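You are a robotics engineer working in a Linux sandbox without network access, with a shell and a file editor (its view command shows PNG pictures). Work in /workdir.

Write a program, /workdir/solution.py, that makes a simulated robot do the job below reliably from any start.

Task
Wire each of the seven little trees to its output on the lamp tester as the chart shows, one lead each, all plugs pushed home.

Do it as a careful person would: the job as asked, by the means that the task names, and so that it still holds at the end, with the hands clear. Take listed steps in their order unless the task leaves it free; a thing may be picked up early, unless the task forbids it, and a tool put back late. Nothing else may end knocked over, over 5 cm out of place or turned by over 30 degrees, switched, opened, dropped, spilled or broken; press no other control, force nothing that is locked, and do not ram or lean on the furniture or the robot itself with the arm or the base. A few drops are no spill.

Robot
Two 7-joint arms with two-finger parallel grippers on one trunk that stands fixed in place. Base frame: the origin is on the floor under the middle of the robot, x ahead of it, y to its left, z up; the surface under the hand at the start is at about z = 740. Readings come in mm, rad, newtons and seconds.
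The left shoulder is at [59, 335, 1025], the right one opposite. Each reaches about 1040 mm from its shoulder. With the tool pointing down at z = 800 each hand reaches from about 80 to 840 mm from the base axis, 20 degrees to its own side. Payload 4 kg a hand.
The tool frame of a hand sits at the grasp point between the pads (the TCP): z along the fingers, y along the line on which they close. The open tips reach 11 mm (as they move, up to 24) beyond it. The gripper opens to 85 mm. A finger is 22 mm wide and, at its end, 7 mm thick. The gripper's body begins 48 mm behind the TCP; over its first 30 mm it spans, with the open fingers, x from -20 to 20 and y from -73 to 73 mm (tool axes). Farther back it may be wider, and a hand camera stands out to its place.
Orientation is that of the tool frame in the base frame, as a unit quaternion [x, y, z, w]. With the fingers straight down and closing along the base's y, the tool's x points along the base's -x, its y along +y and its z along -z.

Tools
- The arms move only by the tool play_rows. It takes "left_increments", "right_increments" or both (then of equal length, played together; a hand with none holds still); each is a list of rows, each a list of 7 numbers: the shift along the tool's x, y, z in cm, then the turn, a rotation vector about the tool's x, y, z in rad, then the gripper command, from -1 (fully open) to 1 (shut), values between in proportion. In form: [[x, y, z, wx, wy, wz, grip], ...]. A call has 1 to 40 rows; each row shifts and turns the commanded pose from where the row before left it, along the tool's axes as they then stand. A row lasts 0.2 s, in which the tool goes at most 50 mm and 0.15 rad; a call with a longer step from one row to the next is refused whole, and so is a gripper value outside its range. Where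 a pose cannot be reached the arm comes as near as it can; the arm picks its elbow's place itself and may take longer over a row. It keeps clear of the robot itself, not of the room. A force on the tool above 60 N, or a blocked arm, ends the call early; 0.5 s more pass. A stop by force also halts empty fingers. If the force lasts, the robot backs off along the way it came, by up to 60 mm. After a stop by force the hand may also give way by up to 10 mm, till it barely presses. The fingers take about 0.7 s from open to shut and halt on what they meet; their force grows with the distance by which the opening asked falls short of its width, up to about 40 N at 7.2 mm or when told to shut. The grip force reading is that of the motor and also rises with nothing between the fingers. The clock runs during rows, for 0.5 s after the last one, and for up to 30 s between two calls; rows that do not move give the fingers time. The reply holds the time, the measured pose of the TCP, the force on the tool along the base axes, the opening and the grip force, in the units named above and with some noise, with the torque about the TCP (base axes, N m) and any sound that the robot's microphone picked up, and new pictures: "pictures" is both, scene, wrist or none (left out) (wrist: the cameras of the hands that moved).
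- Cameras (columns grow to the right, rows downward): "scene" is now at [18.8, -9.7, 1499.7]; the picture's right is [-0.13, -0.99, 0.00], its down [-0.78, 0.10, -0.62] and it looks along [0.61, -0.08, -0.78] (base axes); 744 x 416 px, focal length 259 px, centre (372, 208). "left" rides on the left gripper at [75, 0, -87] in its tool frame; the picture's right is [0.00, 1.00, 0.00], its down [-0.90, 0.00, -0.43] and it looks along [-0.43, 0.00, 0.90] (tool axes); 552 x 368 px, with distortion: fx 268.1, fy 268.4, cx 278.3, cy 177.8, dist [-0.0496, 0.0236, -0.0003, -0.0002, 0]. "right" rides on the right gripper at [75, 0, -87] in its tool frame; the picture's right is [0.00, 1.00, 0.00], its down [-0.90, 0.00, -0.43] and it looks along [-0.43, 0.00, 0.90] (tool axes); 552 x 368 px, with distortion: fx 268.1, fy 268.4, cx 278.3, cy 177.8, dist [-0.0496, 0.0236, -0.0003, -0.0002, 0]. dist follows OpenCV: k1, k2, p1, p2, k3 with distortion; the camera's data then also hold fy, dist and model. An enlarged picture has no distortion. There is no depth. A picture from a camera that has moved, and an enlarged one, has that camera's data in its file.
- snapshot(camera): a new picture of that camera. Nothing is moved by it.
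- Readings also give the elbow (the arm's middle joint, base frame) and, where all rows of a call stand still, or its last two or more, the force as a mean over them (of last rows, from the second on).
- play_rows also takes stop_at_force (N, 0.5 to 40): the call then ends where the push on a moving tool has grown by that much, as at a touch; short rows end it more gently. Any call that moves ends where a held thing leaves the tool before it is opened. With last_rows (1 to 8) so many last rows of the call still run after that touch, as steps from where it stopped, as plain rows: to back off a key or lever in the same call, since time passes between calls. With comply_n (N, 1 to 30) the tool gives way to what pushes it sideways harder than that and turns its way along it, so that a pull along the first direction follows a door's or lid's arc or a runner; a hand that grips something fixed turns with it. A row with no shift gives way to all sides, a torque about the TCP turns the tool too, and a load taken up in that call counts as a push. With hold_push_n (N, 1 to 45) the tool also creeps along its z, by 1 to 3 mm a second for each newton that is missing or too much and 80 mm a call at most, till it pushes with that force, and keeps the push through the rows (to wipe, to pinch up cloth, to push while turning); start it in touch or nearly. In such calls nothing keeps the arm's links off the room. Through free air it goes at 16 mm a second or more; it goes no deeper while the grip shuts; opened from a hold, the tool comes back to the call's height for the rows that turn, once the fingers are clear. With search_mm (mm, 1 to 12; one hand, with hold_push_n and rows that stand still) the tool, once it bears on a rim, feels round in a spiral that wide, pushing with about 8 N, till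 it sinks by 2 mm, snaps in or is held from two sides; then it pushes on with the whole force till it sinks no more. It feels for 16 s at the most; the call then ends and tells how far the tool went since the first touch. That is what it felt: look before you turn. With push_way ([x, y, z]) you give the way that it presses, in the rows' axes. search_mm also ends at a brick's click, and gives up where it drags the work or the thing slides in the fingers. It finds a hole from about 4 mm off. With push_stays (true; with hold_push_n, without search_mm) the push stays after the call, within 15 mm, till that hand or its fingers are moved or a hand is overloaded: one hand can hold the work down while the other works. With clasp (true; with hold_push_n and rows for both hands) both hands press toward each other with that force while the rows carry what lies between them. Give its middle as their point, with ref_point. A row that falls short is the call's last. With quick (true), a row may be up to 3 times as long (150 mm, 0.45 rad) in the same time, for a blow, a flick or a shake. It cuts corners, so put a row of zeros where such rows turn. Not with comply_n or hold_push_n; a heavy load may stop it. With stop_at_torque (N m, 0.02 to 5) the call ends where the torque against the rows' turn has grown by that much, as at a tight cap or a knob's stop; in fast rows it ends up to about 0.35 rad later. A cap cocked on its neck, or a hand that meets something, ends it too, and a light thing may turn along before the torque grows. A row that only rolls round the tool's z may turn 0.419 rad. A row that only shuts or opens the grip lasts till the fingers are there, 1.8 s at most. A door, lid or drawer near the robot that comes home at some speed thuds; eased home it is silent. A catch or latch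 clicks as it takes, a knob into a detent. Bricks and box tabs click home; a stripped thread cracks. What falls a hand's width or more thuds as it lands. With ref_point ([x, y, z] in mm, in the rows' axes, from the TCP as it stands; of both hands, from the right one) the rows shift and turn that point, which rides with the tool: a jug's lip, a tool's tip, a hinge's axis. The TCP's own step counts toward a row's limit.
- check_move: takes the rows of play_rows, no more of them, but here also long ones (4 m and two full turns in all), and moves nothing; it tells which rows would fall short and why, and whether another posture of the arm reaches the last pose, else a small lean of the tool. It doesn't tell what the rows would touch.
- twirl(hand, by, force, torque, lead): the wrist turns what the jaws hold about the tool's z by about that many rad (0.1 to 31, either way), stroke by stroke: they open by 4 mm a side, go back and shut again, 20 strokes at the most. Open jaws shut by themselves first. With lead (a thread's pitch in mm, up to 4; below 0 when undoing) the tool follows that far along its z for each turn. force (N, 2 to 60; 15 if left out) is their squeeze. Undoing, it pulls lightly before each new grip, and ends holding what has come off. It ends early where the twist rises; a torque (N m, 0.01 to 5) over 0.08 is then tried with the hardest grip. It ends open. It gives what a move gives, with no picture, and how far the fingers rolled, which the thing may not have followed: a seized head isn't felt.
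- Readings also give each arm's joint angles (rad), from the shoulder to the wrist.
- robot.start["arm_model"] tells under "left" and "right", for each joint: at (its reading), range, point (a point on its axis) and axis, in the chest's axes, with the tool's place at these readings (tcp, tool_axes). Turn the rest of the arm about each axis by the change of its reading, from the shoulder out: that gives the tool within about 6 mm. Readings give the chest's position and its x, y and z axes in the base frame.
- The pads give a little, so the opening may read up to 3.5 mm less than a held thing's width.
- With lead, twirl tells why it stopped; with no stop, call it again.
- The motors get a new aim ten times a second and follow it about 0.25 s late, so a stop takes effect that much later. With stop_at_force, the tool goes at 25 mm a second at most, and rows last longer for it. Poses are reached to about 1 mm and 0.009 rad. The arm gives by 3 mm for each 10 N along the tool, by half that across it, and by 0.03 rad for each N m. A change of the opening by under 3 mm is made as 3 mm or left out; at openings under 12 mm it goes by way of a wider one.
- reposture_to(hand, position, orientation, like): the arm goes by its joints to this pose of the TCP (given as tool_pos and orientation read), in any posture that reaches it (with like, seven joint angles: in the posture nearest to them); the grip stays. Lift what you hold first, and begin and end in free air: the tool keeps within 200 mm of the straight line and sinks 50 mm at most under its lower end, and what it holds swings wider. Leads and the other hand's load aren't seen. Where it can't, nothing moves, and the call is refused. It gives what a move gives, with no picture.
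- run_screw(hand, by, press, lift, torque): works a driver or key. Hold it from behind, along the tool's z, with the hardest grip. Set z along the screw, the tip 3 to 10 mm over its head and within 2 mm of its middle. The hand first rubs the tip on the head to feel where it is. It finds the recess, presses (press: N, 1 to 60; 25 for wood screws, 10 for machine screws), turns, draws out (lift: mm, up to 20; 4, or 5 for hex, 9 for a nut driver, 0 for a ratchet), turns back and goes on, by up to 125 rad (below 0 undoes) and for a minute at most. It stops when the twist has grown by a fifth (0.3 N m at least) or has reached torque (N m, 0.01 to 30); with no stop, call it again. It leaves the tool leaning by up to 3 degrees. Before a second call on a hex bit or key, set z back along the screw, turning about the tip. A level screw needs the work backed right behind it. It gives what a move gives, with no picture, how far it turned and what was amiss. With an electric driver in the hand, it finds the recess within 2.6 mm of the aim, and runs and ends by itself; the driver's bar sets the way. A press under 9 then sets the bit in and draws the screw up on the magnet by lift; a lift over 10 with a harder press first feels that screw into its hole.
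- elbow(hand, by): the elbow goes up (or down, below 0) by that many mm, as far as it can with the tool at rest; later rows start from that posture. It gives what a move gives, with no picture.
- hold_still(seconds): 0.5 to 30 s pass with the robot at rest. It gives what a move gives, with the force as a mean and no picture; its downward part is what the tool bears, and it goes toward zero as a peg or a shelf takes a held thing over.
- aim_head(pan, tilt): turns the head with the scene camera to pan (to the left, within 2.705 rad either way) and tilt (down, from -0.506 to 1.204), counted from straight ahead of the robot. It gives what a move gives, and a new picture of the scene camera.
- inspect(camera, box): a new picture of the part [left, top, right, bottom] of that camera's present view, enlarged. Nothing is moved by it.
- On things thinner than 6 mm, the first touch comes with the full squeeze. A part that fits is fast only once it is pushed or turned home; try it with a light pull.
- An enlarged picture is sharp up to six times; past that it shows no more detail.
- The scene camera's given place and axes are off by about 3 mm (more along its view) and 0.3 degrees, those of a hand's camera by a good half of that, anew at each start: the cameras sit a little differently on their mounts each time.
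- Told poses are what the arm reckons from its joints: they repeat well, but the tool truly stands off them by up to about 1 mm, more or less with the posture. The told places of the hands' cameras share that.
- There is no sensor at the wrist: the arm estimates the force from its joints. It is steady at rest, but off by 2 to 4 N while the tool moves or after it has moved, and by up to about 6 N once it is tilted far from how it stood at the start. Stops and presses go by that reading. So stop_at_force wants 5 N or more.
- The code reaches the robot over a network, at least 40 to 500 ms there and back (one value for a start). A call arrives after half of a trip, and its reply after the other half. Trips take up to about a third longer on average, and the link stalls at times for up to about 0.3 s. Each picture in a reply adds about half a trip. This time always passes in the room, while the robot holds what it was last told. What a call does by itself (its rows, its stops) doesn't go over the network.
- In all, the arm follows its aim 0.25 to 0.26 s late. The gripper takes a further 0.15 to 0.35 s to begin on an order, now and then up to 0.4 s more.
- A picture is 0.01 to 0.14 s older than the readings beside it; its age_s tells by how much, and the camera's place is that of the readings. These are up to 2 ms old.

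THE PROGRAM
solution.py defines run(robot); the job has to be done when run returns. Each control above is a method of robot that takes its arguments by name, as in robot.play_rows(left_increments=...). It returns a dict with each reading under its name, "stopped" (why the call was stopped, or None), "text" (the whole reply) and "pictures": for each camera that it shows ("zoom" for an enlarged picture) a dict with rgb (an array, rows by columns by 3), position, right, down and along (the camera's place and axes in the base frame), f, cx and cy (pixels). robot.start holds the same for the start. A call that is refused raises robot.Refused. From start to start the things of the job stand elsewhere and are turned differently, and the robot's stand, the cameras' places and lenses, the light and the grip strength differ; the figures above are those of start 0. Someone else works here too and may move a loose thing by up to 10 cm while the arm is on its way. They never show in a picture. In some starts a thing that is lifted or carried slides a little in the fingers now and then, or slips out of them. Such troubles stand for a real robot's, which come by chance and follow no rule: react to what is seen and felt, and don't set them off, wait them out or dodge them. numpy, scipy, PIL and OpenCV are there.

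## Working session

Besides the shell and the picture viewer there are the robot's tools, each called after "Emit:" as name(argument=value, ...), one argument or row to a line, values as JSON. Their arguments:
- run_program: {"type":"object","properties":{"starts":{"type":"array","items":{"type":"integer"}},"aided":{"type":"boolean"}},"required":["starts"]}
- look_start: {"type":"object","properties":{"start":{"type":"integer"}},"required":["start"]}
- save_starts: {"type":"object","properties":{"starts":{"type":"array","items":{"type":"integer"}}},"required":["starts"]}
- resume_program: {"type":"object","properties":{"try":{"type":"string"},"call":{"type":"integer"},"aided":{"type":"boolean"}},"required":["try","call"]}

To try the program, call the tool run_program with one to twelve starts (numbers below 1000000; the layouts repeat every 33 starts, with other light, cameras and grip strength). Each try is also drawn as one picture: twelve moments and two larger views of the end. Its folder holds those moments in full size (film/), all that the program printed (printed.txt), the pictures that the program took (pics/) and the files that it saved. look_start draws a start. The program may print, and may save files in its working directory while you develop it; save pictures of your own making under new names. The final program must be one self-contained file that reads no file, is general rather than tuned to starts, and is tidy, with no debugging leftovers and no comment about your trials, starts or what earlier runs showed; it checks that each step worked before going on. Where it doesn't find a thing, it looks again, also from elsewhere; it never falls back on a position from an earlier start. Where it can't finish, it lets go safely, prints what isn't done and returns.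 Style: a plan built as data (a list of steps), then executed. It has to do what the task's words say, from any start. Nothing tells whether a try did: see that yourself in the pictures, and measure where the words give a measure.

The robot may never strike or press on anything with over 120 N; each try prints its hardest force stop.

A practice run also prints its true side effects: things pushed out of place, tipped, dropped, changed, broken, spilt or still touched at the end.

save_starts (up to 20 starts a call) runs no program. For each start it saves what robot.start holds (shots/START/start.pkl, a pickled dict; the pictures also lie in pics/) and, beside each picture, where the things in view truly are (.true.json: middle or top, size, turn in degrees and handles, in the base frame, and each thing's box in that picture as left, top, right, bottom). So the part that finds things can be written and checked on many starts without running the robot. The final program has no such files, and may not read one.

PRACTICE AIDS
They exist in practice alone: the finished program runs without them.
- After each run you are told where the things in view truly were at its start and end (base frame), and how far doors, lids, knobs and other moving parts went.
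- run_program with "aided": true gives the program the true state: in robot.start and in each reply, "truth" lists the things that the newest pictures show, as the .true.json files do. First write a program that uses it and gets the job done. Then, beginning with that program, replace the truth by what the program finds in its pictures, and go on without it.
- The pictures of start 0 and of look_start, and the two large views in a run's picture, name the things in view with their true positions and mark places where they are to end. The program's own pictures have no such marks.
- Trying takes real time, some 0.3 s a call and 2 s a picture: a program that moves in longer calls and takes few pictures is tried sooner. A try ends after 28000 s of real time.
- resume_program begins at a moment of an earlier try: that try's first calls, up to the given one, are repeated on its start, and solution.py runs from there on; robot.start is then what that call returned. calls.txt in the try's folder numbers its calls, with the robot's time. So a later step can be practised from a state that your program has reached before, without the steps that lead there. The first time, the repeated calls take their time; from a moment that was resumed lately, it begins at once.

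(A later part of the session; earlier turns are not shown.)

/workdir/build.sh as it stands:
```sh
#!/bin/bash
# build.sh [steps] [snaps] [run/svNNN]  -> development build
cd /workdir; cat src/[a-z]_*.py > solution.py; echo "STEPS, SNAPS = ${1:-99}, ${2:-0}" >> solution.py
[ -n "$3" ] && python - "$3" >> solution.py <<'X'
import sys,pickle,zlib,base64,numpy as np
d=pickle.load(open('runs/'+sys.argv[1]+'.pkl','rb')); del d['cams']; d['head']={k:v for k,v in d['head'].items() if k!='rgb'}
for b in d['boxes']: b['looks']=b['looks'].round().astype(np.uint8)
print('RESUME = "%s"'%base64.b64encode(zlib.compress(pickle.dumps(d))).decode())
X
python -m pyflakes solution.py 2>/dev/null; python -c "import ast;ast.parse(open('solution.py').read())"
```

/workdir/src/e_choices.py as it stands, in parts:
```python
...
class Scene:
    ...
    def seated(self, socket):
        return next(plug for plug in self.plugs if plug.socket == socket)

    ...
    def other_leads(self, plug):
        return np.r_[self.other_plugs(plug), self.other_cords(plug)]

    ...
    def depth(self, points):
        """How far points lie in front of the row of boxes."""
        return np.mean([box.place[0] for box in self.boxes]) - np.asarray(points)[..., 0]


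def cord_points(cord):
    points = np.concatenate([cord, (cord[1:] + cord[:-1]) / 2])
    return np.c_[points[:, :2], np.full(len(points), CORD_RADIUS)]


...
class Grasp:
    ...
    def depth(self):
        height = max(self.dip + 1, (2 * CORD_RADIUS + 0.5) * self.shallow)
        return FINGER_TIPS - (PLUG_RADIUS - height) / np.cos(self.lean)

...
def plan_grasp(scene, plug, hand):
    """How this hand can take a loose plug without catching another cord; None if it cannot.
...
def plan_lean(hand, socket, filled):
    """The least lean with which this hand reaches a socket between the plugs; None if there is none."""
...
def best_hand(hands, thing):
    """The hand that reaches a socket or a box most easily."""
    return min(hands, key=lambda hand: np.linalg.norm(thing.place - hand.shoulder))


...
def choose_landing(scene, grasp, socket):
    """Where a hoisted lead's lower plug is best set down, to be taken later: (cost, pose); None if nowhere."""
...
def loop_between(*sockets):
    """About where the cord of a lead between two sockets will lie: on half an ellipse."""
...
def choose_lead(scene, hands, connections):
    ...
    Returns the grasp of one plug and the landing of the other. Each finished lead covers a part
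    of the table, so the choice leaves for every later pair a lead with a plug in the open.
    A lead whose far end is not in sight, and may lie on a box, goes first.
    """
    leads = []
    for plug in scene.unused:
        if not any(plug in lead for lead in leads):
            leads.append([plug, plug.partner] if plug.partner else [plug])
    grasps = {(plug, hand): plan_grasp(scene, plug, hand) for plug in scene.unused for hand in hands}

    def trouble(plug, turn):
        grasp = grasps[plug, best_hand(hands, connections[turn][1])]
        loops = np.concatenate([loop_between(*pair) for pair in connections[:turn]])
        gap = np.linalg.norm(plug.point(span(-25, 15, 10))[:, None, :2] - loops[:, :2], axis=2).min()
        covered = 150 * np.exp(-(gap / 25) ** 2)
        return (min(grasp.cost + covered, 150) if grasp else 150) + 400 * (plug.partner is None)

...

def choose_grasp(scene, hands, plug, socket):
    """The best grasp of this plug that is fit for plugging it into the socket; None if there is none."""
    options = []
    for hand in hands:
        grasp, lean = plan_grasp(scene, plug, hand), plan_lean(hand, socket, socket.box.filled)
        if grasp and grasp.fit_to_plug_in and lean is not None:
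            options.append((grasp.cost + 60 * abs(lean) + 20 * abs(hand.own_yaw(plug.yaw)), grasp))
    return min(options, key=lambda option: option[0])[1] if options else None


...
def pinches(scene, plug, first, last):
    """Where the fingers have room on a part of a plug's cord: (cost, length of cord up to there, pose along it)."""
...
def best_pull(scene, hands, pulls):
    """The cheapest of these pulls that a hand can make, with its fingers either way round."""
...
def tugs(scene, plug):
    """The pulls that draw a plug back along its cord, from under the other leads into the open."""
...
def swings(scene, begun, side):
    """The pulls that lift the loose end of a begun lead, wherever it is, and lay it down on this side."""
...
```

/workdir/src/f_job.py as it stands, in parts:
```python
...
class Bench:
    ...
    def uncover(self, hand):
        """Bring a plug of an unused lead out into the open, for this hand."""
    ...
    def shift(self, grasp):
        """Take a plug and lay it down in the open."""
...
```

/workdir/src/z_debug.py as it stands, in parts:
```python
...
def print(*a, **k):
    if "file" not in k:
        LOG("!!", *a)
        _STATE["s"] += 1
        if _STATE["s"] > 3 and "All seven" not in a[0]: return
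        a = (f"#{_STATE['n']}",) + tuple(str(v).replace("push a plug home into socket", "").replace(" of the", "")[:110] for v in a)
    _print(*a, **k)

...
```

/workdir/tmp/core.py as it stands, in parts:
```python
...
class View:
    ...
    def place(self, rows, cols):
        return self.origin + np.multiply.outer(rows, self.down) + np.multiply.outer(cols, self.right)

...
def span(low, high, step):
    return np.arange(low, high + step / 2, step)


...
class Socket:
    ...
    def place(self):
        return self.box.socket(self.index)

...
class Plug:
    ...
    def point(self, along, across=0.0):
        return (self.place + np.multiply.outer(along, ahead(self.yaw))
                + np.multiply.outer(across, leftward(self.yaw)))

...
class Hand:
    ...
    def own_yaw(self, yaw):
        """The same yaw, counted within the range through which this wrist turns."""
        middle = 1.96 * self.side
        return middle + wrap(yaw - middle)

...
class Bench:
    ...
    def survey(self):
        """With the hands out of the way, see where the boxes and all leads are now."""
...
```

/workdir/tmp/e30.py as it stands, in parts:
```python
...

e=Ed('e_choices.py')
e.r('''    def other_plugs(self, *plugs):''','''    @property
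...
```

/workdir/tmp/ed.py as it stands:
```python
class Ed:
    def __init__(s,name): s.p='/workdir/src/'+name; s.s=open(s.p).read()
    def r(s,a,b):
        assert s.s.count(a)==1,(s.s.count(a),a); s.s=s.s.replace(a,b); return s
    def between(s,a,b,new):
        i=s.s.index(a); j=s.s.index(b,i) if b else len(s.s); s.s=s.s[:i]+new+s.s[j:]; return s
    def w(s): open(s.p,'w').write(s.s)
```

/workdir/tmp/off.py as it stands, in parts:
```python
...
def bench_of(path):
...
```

View /workdir/tmp/m.png

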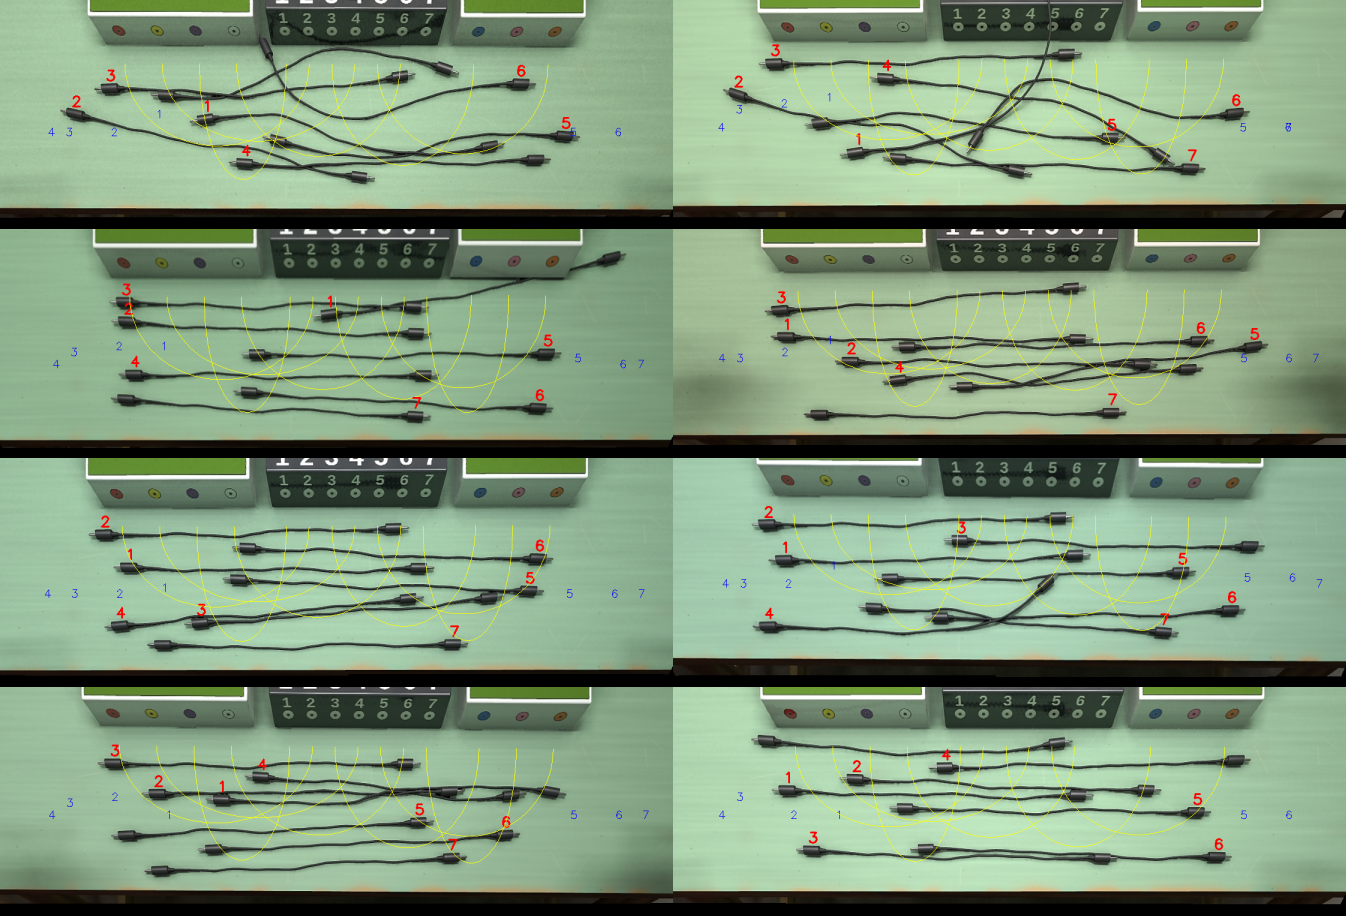

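```bash
cd /workdir/tmp; cat > e31.py <<'E'
from ed import Ed
e=Ed('e_choices.py')
e.between('    grasps = {(plug, hand)','''def choose_grasp(''','''    grasps = [[grasp for plug in lead for hand in hands if (grasp := plan_grasp(scene, plug, hand))] for lead in leads]
    loops = [loop_between(*pair)[:, :2] for pair in connections]

    def trouble(grasp, turn):
        body = grasp.plug.point(span(-25, 15, 10))[:, None, :2]
        gap = min((np.linalg.norm(body - loop, axis=2).min() for loop in loops[:turn]), default=np.inf)
        return (grasp.cost + 400 * np.exp(-(gap / 22) ** 2) + 100 * (not grasp.fit_to_plug_in)
                + 250 * (grasp.hand is not best_hand(hands, connections[turn][1])))

    troubles = np.array([[min([500] + [trouble(grasp, turn) for grasp in ways]) + 400 * (len(lead) == 1)
                          for lead, ways in zip(leads, grasps)] for turn in range(len(connections))])
    socket, options = connections[0][0], []
    for k, ways in enumerate(grasps):
        later = np.delete(troubles[1:], k, axis=1)
        for grasp in ways:
            lean = plan_lean(grasp.hand, socket, socket.box.filled)
            landing = grasp.fit_to_plug_in and lean is not None and choose_landing(scene, grasp, socket)
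            if landing:
                cost = trouble(grasp, 0) + landing[0] + 200 * abs(lean) + 0.1 * scene.depth(grasp.plug.place)
                options.append((cost + later[linear_sum_assignment(later)].sum(), grasp, landing[1]))
    return min(options, key=lambda option: option[0])[1:] if options else None


''').w()
E
python e31.py; python --version; python t14.py
```

```text
Python 3.13.15
019_start18/sv036 l0/0.3s l0/0.2s l0/0.1s l0/0.1s r0/0.1s r0/0.0s None
019_start7/sv037 l0/0.2s l0/0.2s l20/0.2s l0/0.1s r0/0.1s r0/0.1s r0/0.0s
019_start8/sv036 l30/0.2s l0/0.1s l10/0.1s l0/0.1s r0/0.1s r0/0.1s r0/0.0s
019_start12/sv043 l0/0.2s l0/0.2s l0/0.1s l30/0.1s r0/0.1s r0/0.1s r0/0.0s
019_start1/sv030 l0/0.3s l0/0.2s l40/0.2s l0/0.1s r0/0.1s r0/0.1s r0/0.0s
019_start5/sv037 l0/0.2s l0/0.1s l0/0.1s l0/0.1s r0/0.1s r0/0.0s r0/0.0s
019_start6/sv051 l40/0.2s l0/0.1s l0/0.1s l0/0.1s r0/0.1s r0/0.0s r0/0.0s
019_start9/sv037 l0/0.2s l0/0.1s l0/0.1s l0/0.1s r0/0.1s r0/0.0s None
```

View /workdir/tmp/m.png

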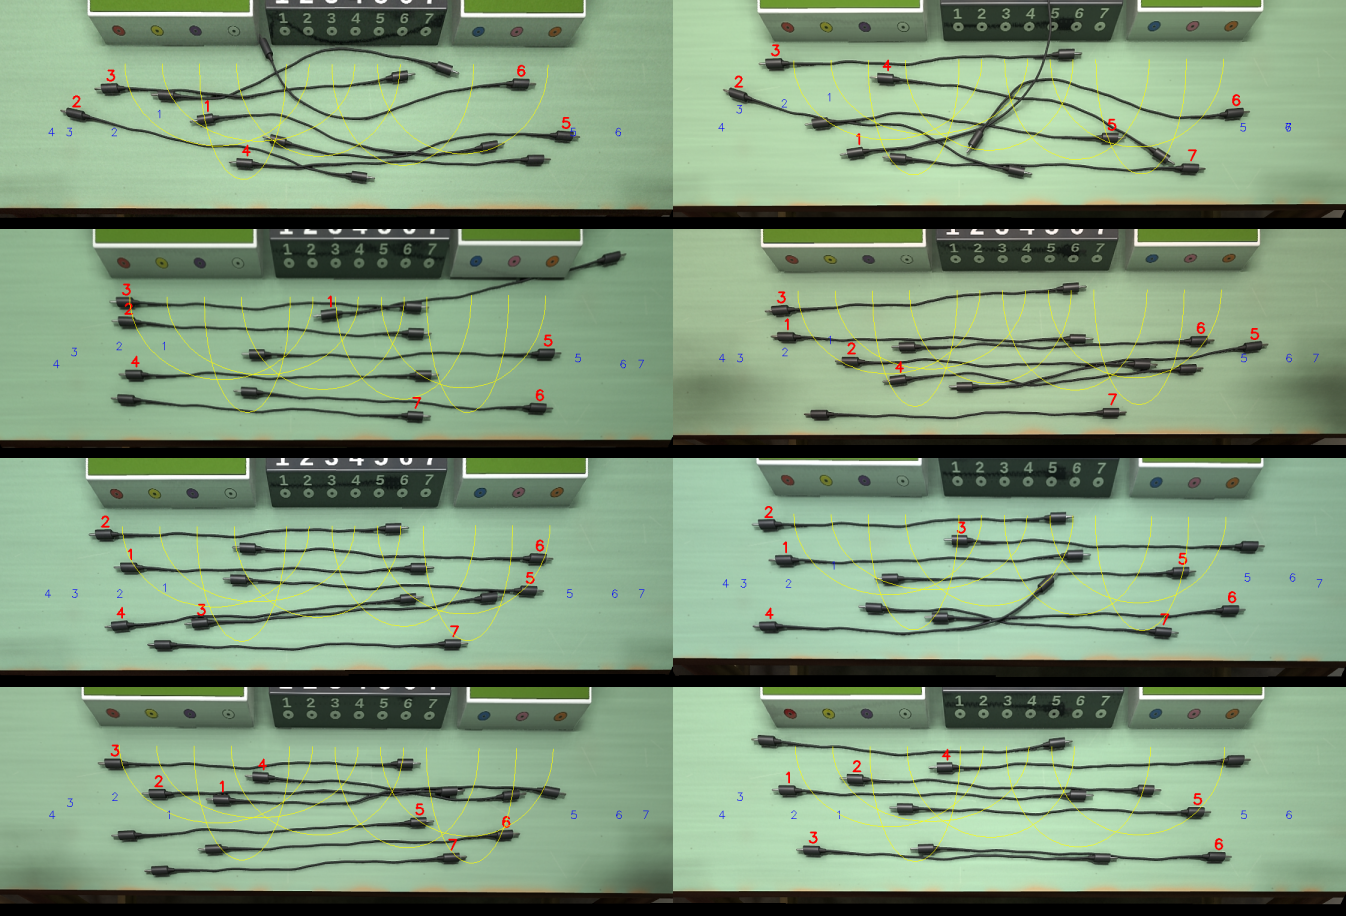

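```bash
cd /workdir/tmp; cat > t15.py <<'E'
from off import *
core.LOG=lambda *a:None
for f in ('019_start18/sv036','019_start9/sv037'):
    b=bench_of(f+'.pkl'); s=b.survey(); print(f,[x.place for x in b.boxes])
    for p in sorted(s.plugs,key=lambda p:s.depth(p.place))[:6]:
        gs=[plan_grasp(s,p,h) for h in b.hands]
        print('  ',p.place[:2].round(),'d%.0f yaw %.2f'%(s.depth(p.place),p.yaw),'partner',p.partner.place[:2].round(),[g and (round(g.cost),g.lean,g.landing,bool(g.fit_to_plug_in)) for g in gs])
E
python t15.py
```

```text
019_start18/sv036 [array([646.57, -27.12, 770.  ]), array([647.71, 262.5 , 770.  ]), array([ 646.08, -287.58,  770.  ])]
   [641. 122.] d6 yaw 0.44 partner [ 579. -302.] [None, None]
   [ 605. -176.] d42 yaw -1.90 partner [561. 288.] [None, (30, 0.3, -10.0, False)]
   [ 592. -102.] d55 yaw -1.42 partner [572. 382.] [None, (10, 0.1, -10.0, True)]
   [ 579. -302.] d68 yaw -1.59 partner [641. 122.] [None, (0, 0, -10.0, True)]
   [572. 382.] d75 yaw 1.59 partner [ 592. -102.] [(0, 0, -10.0, True), None]
   [561. 288.] d86 yaw 1.52 partner [ 605. -176.] [(120, 0, 41, False), None]
019_start9/sv037 [array([650.13, -77.59, 770.  ]), array([650.13, 218.11, 770.  ]), array([ 649.74, -342.17,  770.  ])]
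   [626. 360.] d24 yaw 1.50 partner [ 621. -124.] [(30, -0.3, -10.0, False), None]
   [ 621. -124.] d29 yaw -1.42 partner [626. 360.] [None, None]
   [ 593. -421.] d57 yaw -1.55 partner [581.  63.] [None, (0, 0, -10.0, True)]
   [581.  63.] d69 yaw 1.57 partner [ 593. -421.] [(25, 0, -36, True), None]
   [562. 212.] d88 yaw 1.54 partner [ 544. -272.] [(0, 0, -10.0, True), None]
   [ 544. -272.] d106 yaw -1.59 partner [562. 212.] [None, (0, 0, -10.0, True)]
```

```bash
cd /workdir/tmp; cat > e32.py <<'E'
from ed import Ed
Ed('e_choices.py').r('landing = grasp.fit_to_plug_in and lean is not None and choose_landing','landing = lean is not None and choose_landing').w()
Ed('f_job.py').r('''            return self.uncover(best_hand(self.hands, mate))
        grasp, landing = choice
''','''            return self.uncover(best_hand(self.hands, mate))
        grasp, landing = choice
        if not grasp.fit_to_plug_in:
            return self.shift(grasp)
''').r('''        grasps = [grasp for grasp in (plan_grasp(self.scene, plug, hand) for plug in plugs) if grasp]
        if grasps:
            return self.shift(min(grasps, key=lambda grasp: grasp.cost))
''','').r('''"""Plug in the first end of an unused lead; if none can be taken, uncover one."""''','''"""Plug in the first end of an unused lead; if that can't be taken as it lies, move it first."""''').r('''"""Bring a plug of an unused lead out into the open, for this hand."""''','''"""Tug a plug of an unused lead out into the open, for this hand."""''').w()
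E
python e32.py; python t14.py; cd ..; ./build.sh 99 1 019_start9/sv152; python - <<'E'
import sys; sys.path.insert(0,'/workdir/tmp')
from off import *
for f,out,side in (('019_start9/sv152',1,1),('019_start9/sv175',1,1),('019_start18/sv186',0,1),('019_start8/sv055',5,1),('019_start9/sv133',1,-1)):
    b=bench_of(f+'.pkl'); s=b.survey(); sock=Socket(b.boxes[0],out)
    if not sock.filled: continue
    p=s.seated(sock); print(f,len(p.cord),p.partner and p.partner.place, p.partner and plan_grasp(s,p.partner,b.hands[0]) and plan_grasp(s,p.partner,b.hands[0]).cost)
    try:
        q=best_pull(s,b.hands,swings(s,p,side)); print('  ',q.hand.name,q.cost,[(w.place.round().tolist(),round(q.hand.own_yaw(w.yaw),1)) for w in q.way])
    except Mishap as e: print(e)
for f in ('019_start18/sv158','019_start12/sv366'):
    b=bench_of(f+'.pkl'); s=b.survey(); side=1 if '18' in f[:12] else -1
    q=best_pull(s,b.hands,(t for p in s.unused if side*np.sin(p.yaw)>0 for t in tugs(s,p))); print(f,q.plug.place,q.hand.name,q.cost,[(w.place.round().tolist(),round(q.hand.own_yaw(w.yaw),1)) for w in q.way])
E
```

```text
019_start18/sv036 l0/0.2s l0/0.1s l0/0.1s l0/0.1s r0/0.1s r0/0.0s r30/0.0s
019_start7/sv037 l0/0.2s l0/0.1s l20/0.1s l0/0.1s r0/0.1s r0/0.1s r0/0.0s
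019_start8/sv036 l30/0.2s l0/0.1s l10/0.1s l0/0.1s r0/0.1s r0/0.1s r0/0.0s
019_start12/sv043 l0/0.2s l0/0.2s l0/0.1s l30/0.1s r0/0.1s r0/0.1s r0/0.0s
019_start1/sv030 l0/0.2s l0/0.1s l40/0.1s l0/0.1s r0/0.1s r0/0.1s r0/0.0s
019_start5/sv037 l0/0.2s l0/0.1s l0/0.1s l0/0.1s r0/0.1s r0/0.0s r0/0.0s
019_start6/sv051 l40/0.2s l0/0.2s l0/0.1s l0/0.1s r0/0.1s r0/0.1s r0/0.0s
019_start9/sv037 l0/0.2s l0/0.2s l30/0.1s l0/0.1s r0/0.1s r0/0.0s r0/0.0s
019_start9/sv152 38 None None
   right -34.915 [([393.0, 36.0, 765.0], np.float64(-0.1)), ([515.0, 3.0, 964.0], np.float64(-0.0)), ([515.0, 62.0, 949.0], -1.6), ([515.0, 200.0, 769.0], -1.6)]
019_start9/sv175 38 None None
   right -34.9900033757595 [([396.0, -7.0, 765.0], np.float64(-0.0)), ([514.0, 3.0, 964.0], np.float64(-0.0)), ([514.0, 62.0, 949.0], -1.6), ([514.0, 200.0, 769.0], -1.6)]
019_start18/sv186 38 None None
no cord can be pinched
019_start8/sv055 66 [598.25 306.5  747.  ] 140.0
no cord can be pinched
019_start18/sv158 [551.5 274.1 747. ] left 17.098958149648794 [([558.0, 225.0, 765.0], np.float64(1.6)), ([563.0, 162.0, 769.0], np.float64(1.6))]Traceback (most recent call last):
  File "<stdin>", line 12, in <module>
  File "/workdir/tmp/core.py", line 1117, in best_pull
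    raise Mishap("no cord can be pinched")
core.Mishap: no cord can be pinched
```

```bash
cd /workdir/tmp; python - <<'E'
from ed import Ed
Ed('e_choices.py').r('''    others, cord = scene.other_leads(plug), plug.cord
''','''    cord, others = plug.cord, scene.other_leads(plug)
    others = others[cKDTree(cord_points(cord)[:, :2]).query(others[:, :2])[0] > 3]  # two traces of one cord
''').w()
E
python - <<'E'
import sys; sys.path.insert(0,'/workdir/tmp')
from off import *
for f,out,side in (('019_start18/sv186',0,1),('019_start8/sv055',5,1)):
    b=bench_of(f+'.pkl'); s=b.survey(); sock=Socket(b.boxes[0],out)
    p=s.seated(sock); print(len(list(pinches(s,p,150,330))))
    try:
        q=best_pull(s,b.hands,swings(s,p,side)); print('  ',q.hand.name,q.cost,[(w.place.round().tolist(),round(q.hand.own_yaw(w.yaw),1)) for w in q.way])
    except Mishap as e: print(e)
b=bench_of('019_start12/sv366.pkl'); s=b.survey()
for p in s.unused:
    print(p.place,p.yaw,[(l,round(c),round(s.depth(q.place)),round(q.yaw,1)) for c,l,q in pinches(s,p,28,280)], len(list(tugs(s,p))))
E
grep "#36[0-9]" ../runs/019_start12/log.txt | cut -c1-150
```

```text
6
no cord can be pinched
6
   left -29.44840734641021 [([560.0, 52.0, 765.0], np.float64(1.6)), ([552.0, -97.0, 946.0], np.float64(3.1)), ([552.0, -47.0, 931.0], 1.6), ([552.0, 70.0, 769.0], 1.6)]
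[414.7  169.65 747.  ] 1.4374629934615637 [(133.0, 21, 139, np.float64(-1.7)), (140.0, 7, 140, np.float64(-1.7)), (147.0, 4, 142, np.float64(-1.7)), (154.0, 19, 143, np.float64(-1.7)), (210.0, 22, 161, np.float64(-2.0)), (217.0, 7, 163, np.float64(-1.9)), (224.0, 0, 165, np.float64(-1.8)), (231.0, 0, 166, np.float64(-1.8)), (238.0, 0, 168, np.float64(-1.8)), (245.0, 0, 169, np.float64(-1.8)), (252.0, 0, 170, np.float64(-1.8)), (259.0, 0, 172, np.float64(-1.7)), (266.0, 0, 173, np.float64(-1.7)), (273.0, 5, 174, np.float64(-1.7))] 233
[ 505.45 -234.25  747.  ] -0.1484660544658163 [(28.0, 0, 91, np.float64(2.9)), (35.0, 0, 98, np.float64(2.9)), (42.0, 0, 105, np.float64(2.9)), (49.0, 0, 112, np.float64(2.8)), (56.0, 0, 119, np.float64(2.8)), (63.0, 0, 125, np.float64(2.7)), (70.0, 0, 131, np.float64(2.5)), (77.0, 0, 137, np.float64(2.5)), (84.0, 0, 142, np.float64(2.4)), (91.0, 5, 147, np.float64(2.3)), (98.0, 19, 152, np.float64(2.3)), (168.0, 15, 175, np.float64(1.5)), (175.0, 5, 174, np.float64(1.5)), (182.0, 0, 173, np.float64(1.4)), (189.0, 0, 172, np.float64(1.4)), (196.0, 0, 170, np.float64(1.4)), (203.0, 0, 169, np.float64(1.4)), (210.0, 0, 168, np.float64(1.4)), (217.0, 0, 166, np.float64(1.4)), (224.0, 0, 165, np.float64(1.3)), (231.0, 7, 163, np.float64(1.2)), (238.0, 22, 161, np.float64(1.2))] 368
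#360 1033s hover [-0.64 -0.89] 0.0 False
#362 1037s touch 6.6 True
#362 1037s !! push a plug home into socket 7 of the tester: the fingers came down on something
#366 1042s survey 14 ([551.8, -27.5], 0.2) ([550.8, 257.8], 0.4) ([552.6, -291.1], -0.1) rings 0.22
#366 1042s free [ 505.45 -234.25  747.  ] None
#366 1042s tug left [410.15   0.38 765.  ] [421.6  74.5 765. ]
```

```bash
cd /workdir/tmp; python - <<'E'
import sys; sys.path.insert(0,'/workdir/tmp')
from off import *
b=bench_of('019_start12/sv366.pkl'); s=b.survey(); side=-1
print([(p.place,p.yaw,side*np.sin(p.yaw)) for p in s.unused])
P=[t for p in s.unused if side*np.sin(p.yaw)>0 for t in tugs(s,p)]; print(len(P))
q=best_pull(s,b.hands,P); print(q.plug.place,q.hand.name,q.cost,[(w.place.round().tolist(),round(q.hand.own_yaw(w.yaw),1)) for w in q.way])
b=bench_of('019_start18/sv186.pkl'); s=b.survey(); p=s.seated(Socket(b.boxes[0],0))
print([(l,round(c),round(s.depth(q.place)),round(q.yaw,1)) for c,l,q in pinches(s,p,150,330)])
E
```

```text
[(array([414.7 , 169.65, 747.  ]), np.float64(1.4374629934615637), np.float64(-0.9911242720341794)), (array([ 505.45, -234.25,  747.  ]), np.float64(-0.1484660544658163), np.float64(0.14792123627597462))]
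368
[ 505.45 -234.25  747.  ] left 77.28150344129583 [([460.0, -226.0, 765.0], np.float64(-0.2)), ([419.0, -217.0, 769.0], np.float64(-0.2))]
[(161.0, 11, 108, np.float64(-1.7)), (168.0, 0, 109, np.float64(-1.7)), (175.0, 0, 110, np.float64(-1.7)), (182.0, 0, 111, np.float64(-1.7)), (189.0, 12, 112, np.float64(-1.6)), (245.0, 16, 109, np.float64(-1.4))]
```

```bash
cd /workdir; ls; cat build.sh; wc -l src/*.py; ls runs
```

```text
build.sh
pics
runs
shots
solution.py
src
start0
tmp
#!/bin/bash
# build.sh [steps] [snaps] [run/svNNN]  -> development build
cd /workdir; cat src/[a-z]_*.py > solution.py; echo "STEPS, SNAPS = ${1:-99}, ${2:-0}" >> solution.py
[ -n "$3" ] && python - "$3" >> solution.py <<'X'
import sys,pickle,zlib,base64,numpy as np
d=pickle.load(open('runs/'+sys.argv[1]+'.pkl','rb')); del d['cams']; d['head']={k:v for k,v in d['head'].items() if k!='rgb'}
for b in d['boxes']: b['looks']=b['looks'].round().astype(np.uint8)
print('RESUME = "%s"'%base64.b64encode(zlib.compress(pickle.dumps(d))).decode())
X
python -m pyflakes solution.py 2>/dev/null; python -c "import ast;ast.parse(open('solution.py').read())"
  162 src/a_head.py
  239 src/b_boxes.py
  218 src/c_leads.py
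  218 src/d_hands.py
  306 src/e_choices.py
  396 src/f_job.py
   90 src/z_debug.py
 1629 total
002_start1
003_start0
005_start0
006_start0
007_start0
008_start0
008_start1
008_start13
008_start18
008_start2
008_start7
009_start0
009_start13
009_start2
010_start0
010_start13
010_start2
011_start0
011_start1
011_start13
011_start2
012_start0
012_start1
013_start0
013_start1
013_start13
013_start18
013_start2
013_start3
013_start4
013_start7
014_start0
015_start1
016_start0
016_start2
016_start3
016_start4
017_start4
018_start4
019_start1
019_start12
019_start18
019_start5
019_start6
019_start7
019_start8
019_start9
020_start1
021_start9
022_start9
023_start9
024_start9
025_start9
```

```bash
cd /workdir; cat src/a_head.py src/b_boxes.py
```

```text
"""Wire each little tree to its output on the lamp tester, as the chart shows.

The head camera finds the boxes, reads the chart and follows every cord from plug to
plug. The hands move one plug at a time, aim by their own cameras and push until the
plug snaps home. Lengths are in mm, angles in rad. A yaw is the way in which a pin points.
"""
from dataclasses import dataclass, field, replace
from functools import cached_property, lru_cache
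from itertools import combinations, cycle

import cv2
import numpy as np
from scipy import ndimage
from scipy.optimize import linear_sum_assignment
from scipy.spatial import cKDTree
from scipy.spatial.transform import Rotation

# The things of the job. Places along a plug count from the middle of its body.
TABLE = 740.0
PLUG_RADIUS, CORD_RADIUS = 7.0, 2.0
PLUG_Z = TABLE + PLUG_RADIUS
CORD_Z = TABLE + CORD_RADIUS
SOCKET_Z = TABLE + 30.0
RING_RADIUS = 8.0
BODY_END, PIN_END, CONE_END = 13.0, 27.0, -23.0
CORD_LENGTH, CORD_STRIDE, LONE_CORD = 441.0, 7.0, 260.0
TROUGH_TOP, TREE_TOP = TABLE + 55.0, TABLE + 165.0
LEADS_DEPTH = 320.0
LEADS_HALF_WIDTH = 600.0

# The hands. Heights are those of the grasp point between the pads.
FINGER_TIPS, FINGER_WIDTH, FINGER_THICKNESS = 24.0, 22.0, 7.0
GRASP_Z = TABLE + FINGER_TIPS + 1.0
CARRY_Z = TABLE + 78.0
HOVER_Z = TABLE + 110.0
HOIST_Z, TRAIL_Z = TABLE + 530.0, TABLE + 410.0
TRAIL_LENGTH, TRAIL_SLIDE, LAID_LENGTH = 230.0, 60.0, 410.0
UPPER_ARM, FOREARM, WRIST_TO_TOOL = 421.0, 314.0, 310.0
HOME_POSTURE = [-0.9, 0.25, -0.6, 1.8, 0.2, 1.1, 1.8]
PUSH_RESERVE = 32.0
GRIP_AT, BEHIND_PLUG = -10.0, -42.0
WIDE, OPEN, PINCH, FORK, SHUT = 85.0, 21.0, 13.0, 9.0, 0.0

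HEAD_ANGLES = [(0, 0.85), (0.15, 0.75), (-0.15, 0.95), (0.4, 0.85), (-0.4, 0.85)]
TRIES = 8

UP = np.array([0.0, 0.0, 1.0])


class Mishap(Exception):
    """A step did not go as it should; it may be tried again after a new look."""


# ---------------------------------------------------------------- geometry and pictures

def ahead(yaw):
    return np.array([np.cos(yaw), np.sin(yaw), 0.0])


def leftward(yaw):
    return ahead(yaw + np.pi / 2)


def wrap(angle):
    return (angle + np.pi) % (2 * np.pi) - np.pi


def at_height(point, z):
    return np.array([point[0], point[1], z], float)


def local(points, origin, yaw):
    """Level coordinates (ahead, leftward) of points in a frame that stands at origin."""
    frame = np.array([ahead(yaw)[:2], leftward(yaw)[:2]])
    return (np.asarray(points)[..., :2] - origin[:2]) @ frame.T


def project(cam, points):
    """Pixels (column, row) of base-frame points."""
    axes = np.array([cam["right"], cam["down"], cam["along"]], np.float32)
    q = (np.asarray(points, np.float32) - np.asarray(cam["position"], np.float32)) @ axes.T
    depth = np.maximum(q[..., 2], 1.0)
    x, y = q[..., 0] / depth, q[..., 1] / depth
    if "dist" in cam:
        k1, k2, p1, p2, k3 = (float(k) for k in cam["dist"])
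        r2 = np.minimum(x * x + y * y, 4.0)
        gain = 1 + r2 * (k1 + r2 * (k2 + r2 * k3))
        x, y = (x * gain + 2 * p1 * x * y + p2 * (r2 + 2 * x * x),
                y * gain + 2 * p2 * x * y + p1 * (r2 + 2 * y * y))
    return np.stack([cam["cx"] + cam["f"] * x, cam["cy"] + cam.get("fy", cam["f"]) * y], -1)


def slide_to_height(points, eye, z):
    """Where the lines of sight from eye through points meet the height z."""
    rays = np.asarray(points, float) - eye
    return eye + rays * ((z - eye[2]) / rays[..., 2:])


class View:
    """A plane as some pictures show it: pixel (row, col) is origin + row*down + col*right."""

    def __init__(self, cams, origin, down, right, shape):
        self.origin, self.down, self.right = origin, down, right
        self.step = np.linalg.norm(right)
        self.eye = np.asarray(cams[0]["position"], float)
        points = self.place(*np.indices(shape, np.float32))
        self.rgb = np.zeros((*shape, 3), np.float32)
        best = np.zeros(shape, np.float32)
        for cam in cams:
            u, v = np.moveaxis(project(cam, points).astype(np.float32), -1, 0).copy()
            height, width = cam["rgb"].shape[:2]
            margin = np.minimum(np.minimum(u, width - 1 - u), np.minimum(v, height - 1 - v))
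            part = cv2.remap(np.asarray(cam["rgb"], np.float32), u, v, cv2.INTER_LINEAR)
            np.copyto(self.rgb, part, where=(margin > best)[..., None])
            best = np.maximum(best, margin)
        self.seen = best > 0

    @classmethod
    def level(cls, cams, origin, yaw, along, across, step=1.0):
        """The level plane through origin, over two ranges of the frame that stands there."""
        corner = origin + along[1] * ahead(yaw) + across[1] * leftward(yaw)
        shape = [int((high - low) / step) + 1 for low, high in (along, across)]
        return cls(cams, corner, -step * ahead(yaw), -step * leftward(yaw), shape)

    @classmethod
    def upright(cls, cams, origin, yaw, half_height, half_width, step):
        """The upright plane through origin that faces a pin with this yaw."""
        corner = origin + half_height * UP + half_width * leftward(yaw)
        shape = [int(2 * half / step) + 1 for half in (half_height, half_width)]
        return cls(cams, corner, -step * UP, -step * leftward(yaw), shape)

    def place(self, rows, cols):
        return self.origin + np.multiply.outer(rows, self.down) + np.multiply.outer(cols, self.right)

    def pixel(self, points):
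        """(rows, cols) of points in the plane; a level plane also takes them without z."""
        n = np.shape(points)[-1]
        offset = points - self.origin[:n]
        return np.array([offset @ axis[:n] / (axis @ axis) for axis in (self.down, self.right)])

    def sample(self, image, points, order=1, outside=0.0):
        return ndimage.map_coordinates(image, self.pixel(points), order=order, cval=outside)


def blur(image, sigma):
    return cv2.GaussianBlur(image, (0, 0), sigma)


def peaks(image, spacing, floor):
    """(rows, cols) of the local maxima above floor."""
    return np.nonzero((image >= cv2.dilate(image, np.ones((spacing, spacing)))) & (image > floor))


def grid(*ranges):
    """All combinations of the values in the ranges, one a row."""
    return np.stack(np.meshgrid(*ranges, indexing="ij"), -1).reshape(-1, len(ranges))


def span(low, high, step):
    return np.arange(low, high + step / 2, step)


# ---------------------------------------------------------------- boxes and their sockets

@dataclass(eq=False)
class Box:
    """The tester or a trough. Its place is the middle of its row of sockets."""
    name: str
    count: int
    pitch: float
    width: float
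    top: float
    has_trees: bool
    depth: float = 100.0
    place: np.ndarray = None
    yaw: float = 0.0
    looks: np.ndarray = None
    steady: bool = False  # it stands against the rail
    filled: set = field(default_factory=set)
    snapped: set = field(default_factory=set)

    def offsets(self):
        return self.pitch * ((self.count - 1) / 2 - np.arange(self.count))

    def socket(self, index):
        return self.place + self.offsets()[index] * leftward(self.yaw)

    def corners(self):
        return np.array([at_height(self.place + a * ahead(self.yaw) + b * leftward(self.yaw), z)
                         for a, b, z in grid([0, self.depth], [-self.width / 2, self.width / 2],
                                             [TABLE, self.top])])

    def holds(self, points, margin):
        """Which points lie in the box or among its trees, or within margin of them."""
        inward, across = np.moveaxis(local(points, self.place, self.yaw), -1, 0)
        top = np.where(self.has_trees & (inward > 35 - margin), TREE_TOP, self.top)
        return ((inward > -margin) & (inward < self.depth + margin)
                & (abs(across) < self.width / 2 + margin) & (points[..., 2] < top + margin))


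@dataclass(frozen=True)
class Socket:
    box: Box
    index: int

    @property
    def place(self):
        return self.box.socket(self.index)

    @property
    def filled(self):
        return self.index in self.box.filled

    @property
    def snapped(self):
        return self.index in self.box.snapped

    def __str__(self):
        return f"socket {self.index + 1} of the {self.box.name}"


def new_boxes():
    return [Box("tester", 7, 38.0, 276.0, TABLE + 70, False),
            Box("long trough", 4, 62.0, 258.0, TROUGH_TOP, True),
            Box("short trough", 3, 62.0, 196.0, TROUGH_TOP, True)]


def ring_map(view):
    """How much each point of an upright view looks like the middle of a socket's ring."""
    step = view.step
    image = blur(np.log(view.rgb + 12), 0.5 / step)
    gx, gy = (cv2.Sobel(image, cv2.CV_32F, *d) / (8 * step) for d in ((1, 0), (0, 1)))
    total = np.zeros(image.shape[:2], np.float32)
    turns = np.linspace(0, np.pi, 8, endpoint=False)
    for turn in turns:
        c, s = float(np.cos(turn)), float(np.sin(turn))
        radial = np.linalg.norm(c * gx + s * gy, axis=2)
        tangent = np.linalg.norm(c * gy - s * gx, axis=2)
        edge = blur((radial - tangent) / (radial + tangent + 0.06), 0.6 / step)
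        for radius, weight in ((RING_RADIUS, 0.7), (2.3, 0.3)):
            for side in (-radius / step, radius / step):
                shift = np.float32([[1, 0, -side * c], [0, 1, -side * s]])
                total += weight * cv2.warpAffine(edge, shift, total.shape[::-1])
    return total / (2 * len(turns))


def ring_scores(view, rings, points):
    """The ring map at points of the sockets' height, seen through the upright view."""
    normal = np.cross(view.down, view.right)
    rays = points - view.eye
    through = view.eye + rays * ((view.origin - view.eye) @ normal / (rays @ normal))[..., None]
    return view.sample(rings, through)


def top_view(cams, box, place, yaw, margin):
    """The front strip of a box's top, as it would look at this place."""
    half = box.width / 2 + 6 + margin
    return View.level(cams, at_height(place, box.top), yaw, (-8 - margin, 42 + margin), (-half, half))


def find_boxes(cams, middle):
    """The three boxes near middle, known by their rows of empty rings; None if one is missing."""
    view = View.upright(cams, at_height(middle, SOCKET_Z), 0.0, 170, LEADS_HALF_WIDTH, 0.7)
    rings = ring_map(view)
    spots = slide_to_height(view.place(*peaks(rings, 15, 0.22)), view.eye, SOCKET_Z)
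    boxes = new_boxes()
    for box in boxes:
        if not len(spots):
            return None
        yaws = span(-0.55, 0.55, 0.005)
        lefts = np.array([leftward(yaw) for yaw in yaws])
        middles = spots[:, None, None] - box.offsets()[:, None, None] * lefts
        sockets = middles[..., None, :] + box.offsets()[:, None] * lefts[:, None]
        scores = ring_scores(view, rings, sockets)
        fit = scores.mean(-1) + 0.3 * scores.min(-1)
        best = np.unravel_index(fit.argmax(), fit.shape)
        if fit[best] < 0.3:
            return None
        near = sockets[best][:, None] + grid(span(-2.5, 2.5, 0.25), span(-2.5, 2.5, 0.25), [0])
        found = near[np.arange(box.count), ring_scores(view, rings, near).argmax(1)]
        left = box.offsets() @ found
        box.place, box.yaw = found.mean(0), np.arctan2(-left[0], left[1])
        box.looks = top_view(cams, box, box.place, box.yaw, 0).rgb
        spots = spots[abs(local(spots, box.place, box.yaw)[:, 1]) > box.width / 2]
    return boxes


def follow_box(cams, box):
    """Find a box again by the look of its top. Returns False if it is not to be seen."""
    def best_match(place, yaws, margin):
        matches = []
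        for yaw in yaws:
            view = top_view(cams, box, place, yaw, margin)
            _, score, _, (col, row) = cv2.minMaxLoc(
                cv2.matchTemplate(view.rgb, box.looks, cv2.TM_CCOEFF_NORMED))
            matches.append((score, place + (row - margin) * view.down + (col - margin) * view.right, yaw))
        return max(matches, key=lambda match: match[0])

    score, place, yaw = best_match(box.place, box.yaw + span(-0.01, 0.01, 0.005), 4)
    if score < 0.93:
        score, place, yaw = best_match(box.place, box.yaw + span(-0.48, 0.48, 0.04), 125)
        score, place, yaw = best_match(place, yaw + span(-0.03, 0.03, 0.005), 6)
    if score < 0.6:
        return False
    box.steady &= np.linalg.norm(place - box.place) < 6 and abs(yaw - box.yaw) < 0.03
    box.place, box.yaw = place, yaw
    return True


def looks_empty(cams, socket):
    """Whether the whole ring of a socket is to be seen."""
    view = View.upright(cams, socket.place, socket.box.yaw, 20, 20, 0.7)
    score = ring_map(view)[23:35, 23:35].max()
    RINGS.append(round(float(score), 2))
    return score > 0.37

RINGS = []

def ring_colour(cams, socket):
    """The colour of a tree's ring, against the white of its trough."""
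    view = View.upright(cams, socket.place, socket.box.yaw, 14, 14, 0.5)
    radius = np.hypot(*(np.indices(view.seen.shape) - 28)) / 2
    return (np.median(view.rgb[(radius > 3.5) & (radius < 6.5)], 0)
            / np.median(view.rgb[(radius > 11) & (radius < 14)], 0))


# ---------------------------------------------------------------- the chart

GLYPHS = {
    1: "..### ##### ..### ..### ..### ..### ..###",
    2: ".###. ##.## ##.## ..##. .##.. ##... #####",
    3: ".###. ##.## ...## ..##. ...## ##.## .###.",
    4: "..##. .###. .###. ##.#. ##.#. ##### ...#.",
    5: "##### ##... ####. ##.## ...## ##.## .###.",
    6: ".###. ##.## ##... ##### ##.## ##.## .###.",
    7: "##### ...## ...## ..##. .##.. .##.. .##..",
}


def blobs_on_paper(rgb, mask):
    """The blobs of a mask that have white paper all round: (middle, points, colour against it)."""
    count, labels, stats, middles = cv2.connectedComponentsWithStats(mask.astype(np.uint8))
    bright = np.percentile(rgb.min(2), 95)
    found = []
    for k in range(1, count):
        if stats[k, cv2.CC_STAT_AREA] < 100:
            continue
        blob = (labels == k).astype(np.uint8)
        rim = cv2.dilate(blob, np.ones((11, 11))) > cv2.dilate(blob, np.ones((5, 5)))
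        paper = np.percentile(rgb[rim], 40, axis=0)
        if paper.min() > 0.65 * bright and paper.min() > 0.75 * paper.max():
            found.append((middles[k], np.argwhere(blob)[:, ::-1], np.median(rgb[blob > 0], 0) / paper))
    return found


def even_row(blobs, count):
    """The heaviest row of so many evenly spaced blobs, from left to right; None if there is none."""
    middles = np.array([blob[0] for blob in blobs]).reshape(-1, 2)
    rows = []
    for first, last in combinations(middles[np.argsort(middles[:, 0])], 2):
        misses = np.linalg.norm(np.linspace(first, last, count)[:, None] - middles, axis=2)
        if misses.min(1).max() < 0.25 * (last[0] - first[0]) / (count - 1):
            rows.append([blobs[k] for k in misses.argmin(1)])
    return max(rows, key=lambda row: min(len(blob[1]) for blob in row), default=None)


def read_chart(cam):
    """The chart's columns as (colour of the tree, number of its output); None if unclear."""
    rgb = blur(np.asarray(cam["rgb"], np.float32) + 1, 0.6)
    value = rgb.max(2)
    dark = value < 0.55 * cv2.morphologyEx(value, cv2.MORPH_CLOSE, np.ones((25, 25)))
    digits = even_row([blob for blob in blobs_on_paper(rgb, dark) if np.ptp(blob[2]) < 0.12], len(GLYPHS))
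    if digits is None:
        return None
    middles = np.array([blob[0] for blob in digits])
    row = (middles[-1] - middles[0]) / (len(digits) - 1)
    pitch = np.linalg.norm(row)

    tinted = cv2.morphologyEx((rgb.min(2) < 0.72 * value).astype(np.uint8), cv2.MORPH_OPEN,
                              np.ones((int(pitch / 4),) * 2))
    discs = {}
    for middle, points, colour in blobs_on_paper(rgb, tinted):
        k = int(np.argmin(abs((middles - middle) @ row)))
        if 0.2 < len(points) / pitch ** 2 < 0.7 and 1.5 < (middles[k] - middle)[1] / pitch < 4:
            discs[k] = middle, colour
    if len(discs) < len(digits) - 1:
        return None
    rises = np.polyfit(list(discs), [middles[k] - discs[k][0] for k in discs], 1)

    glyphs = np.array([[c == "#" for c in text if c != " "] for text in GLYPHS.values()], float)
    likeness = []
    for k, (_, points, _) in enumerate(digits):
        upright = np.linalg.solve(np.array([row, rises[0] * k + rises[1]]).T, points.T)
        shape = np.histogram2d(upright[1], upright[0], bins=(7, 5))[0].ravel()
        likeness.append([np.corrcoef(shape, glyph)[0, 1] for glyph in glyphs])
    columns, numbers = linear_sum_assignment(-np.array(likeness))
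    if np.array(likeness)[columns, numbers].min() < 0.45:
        return None
    return [(discs[k][1] if k in discs else np.ones(3), list(GLYPHS)[n]) for k, n in zip(columns, numbers)]
```

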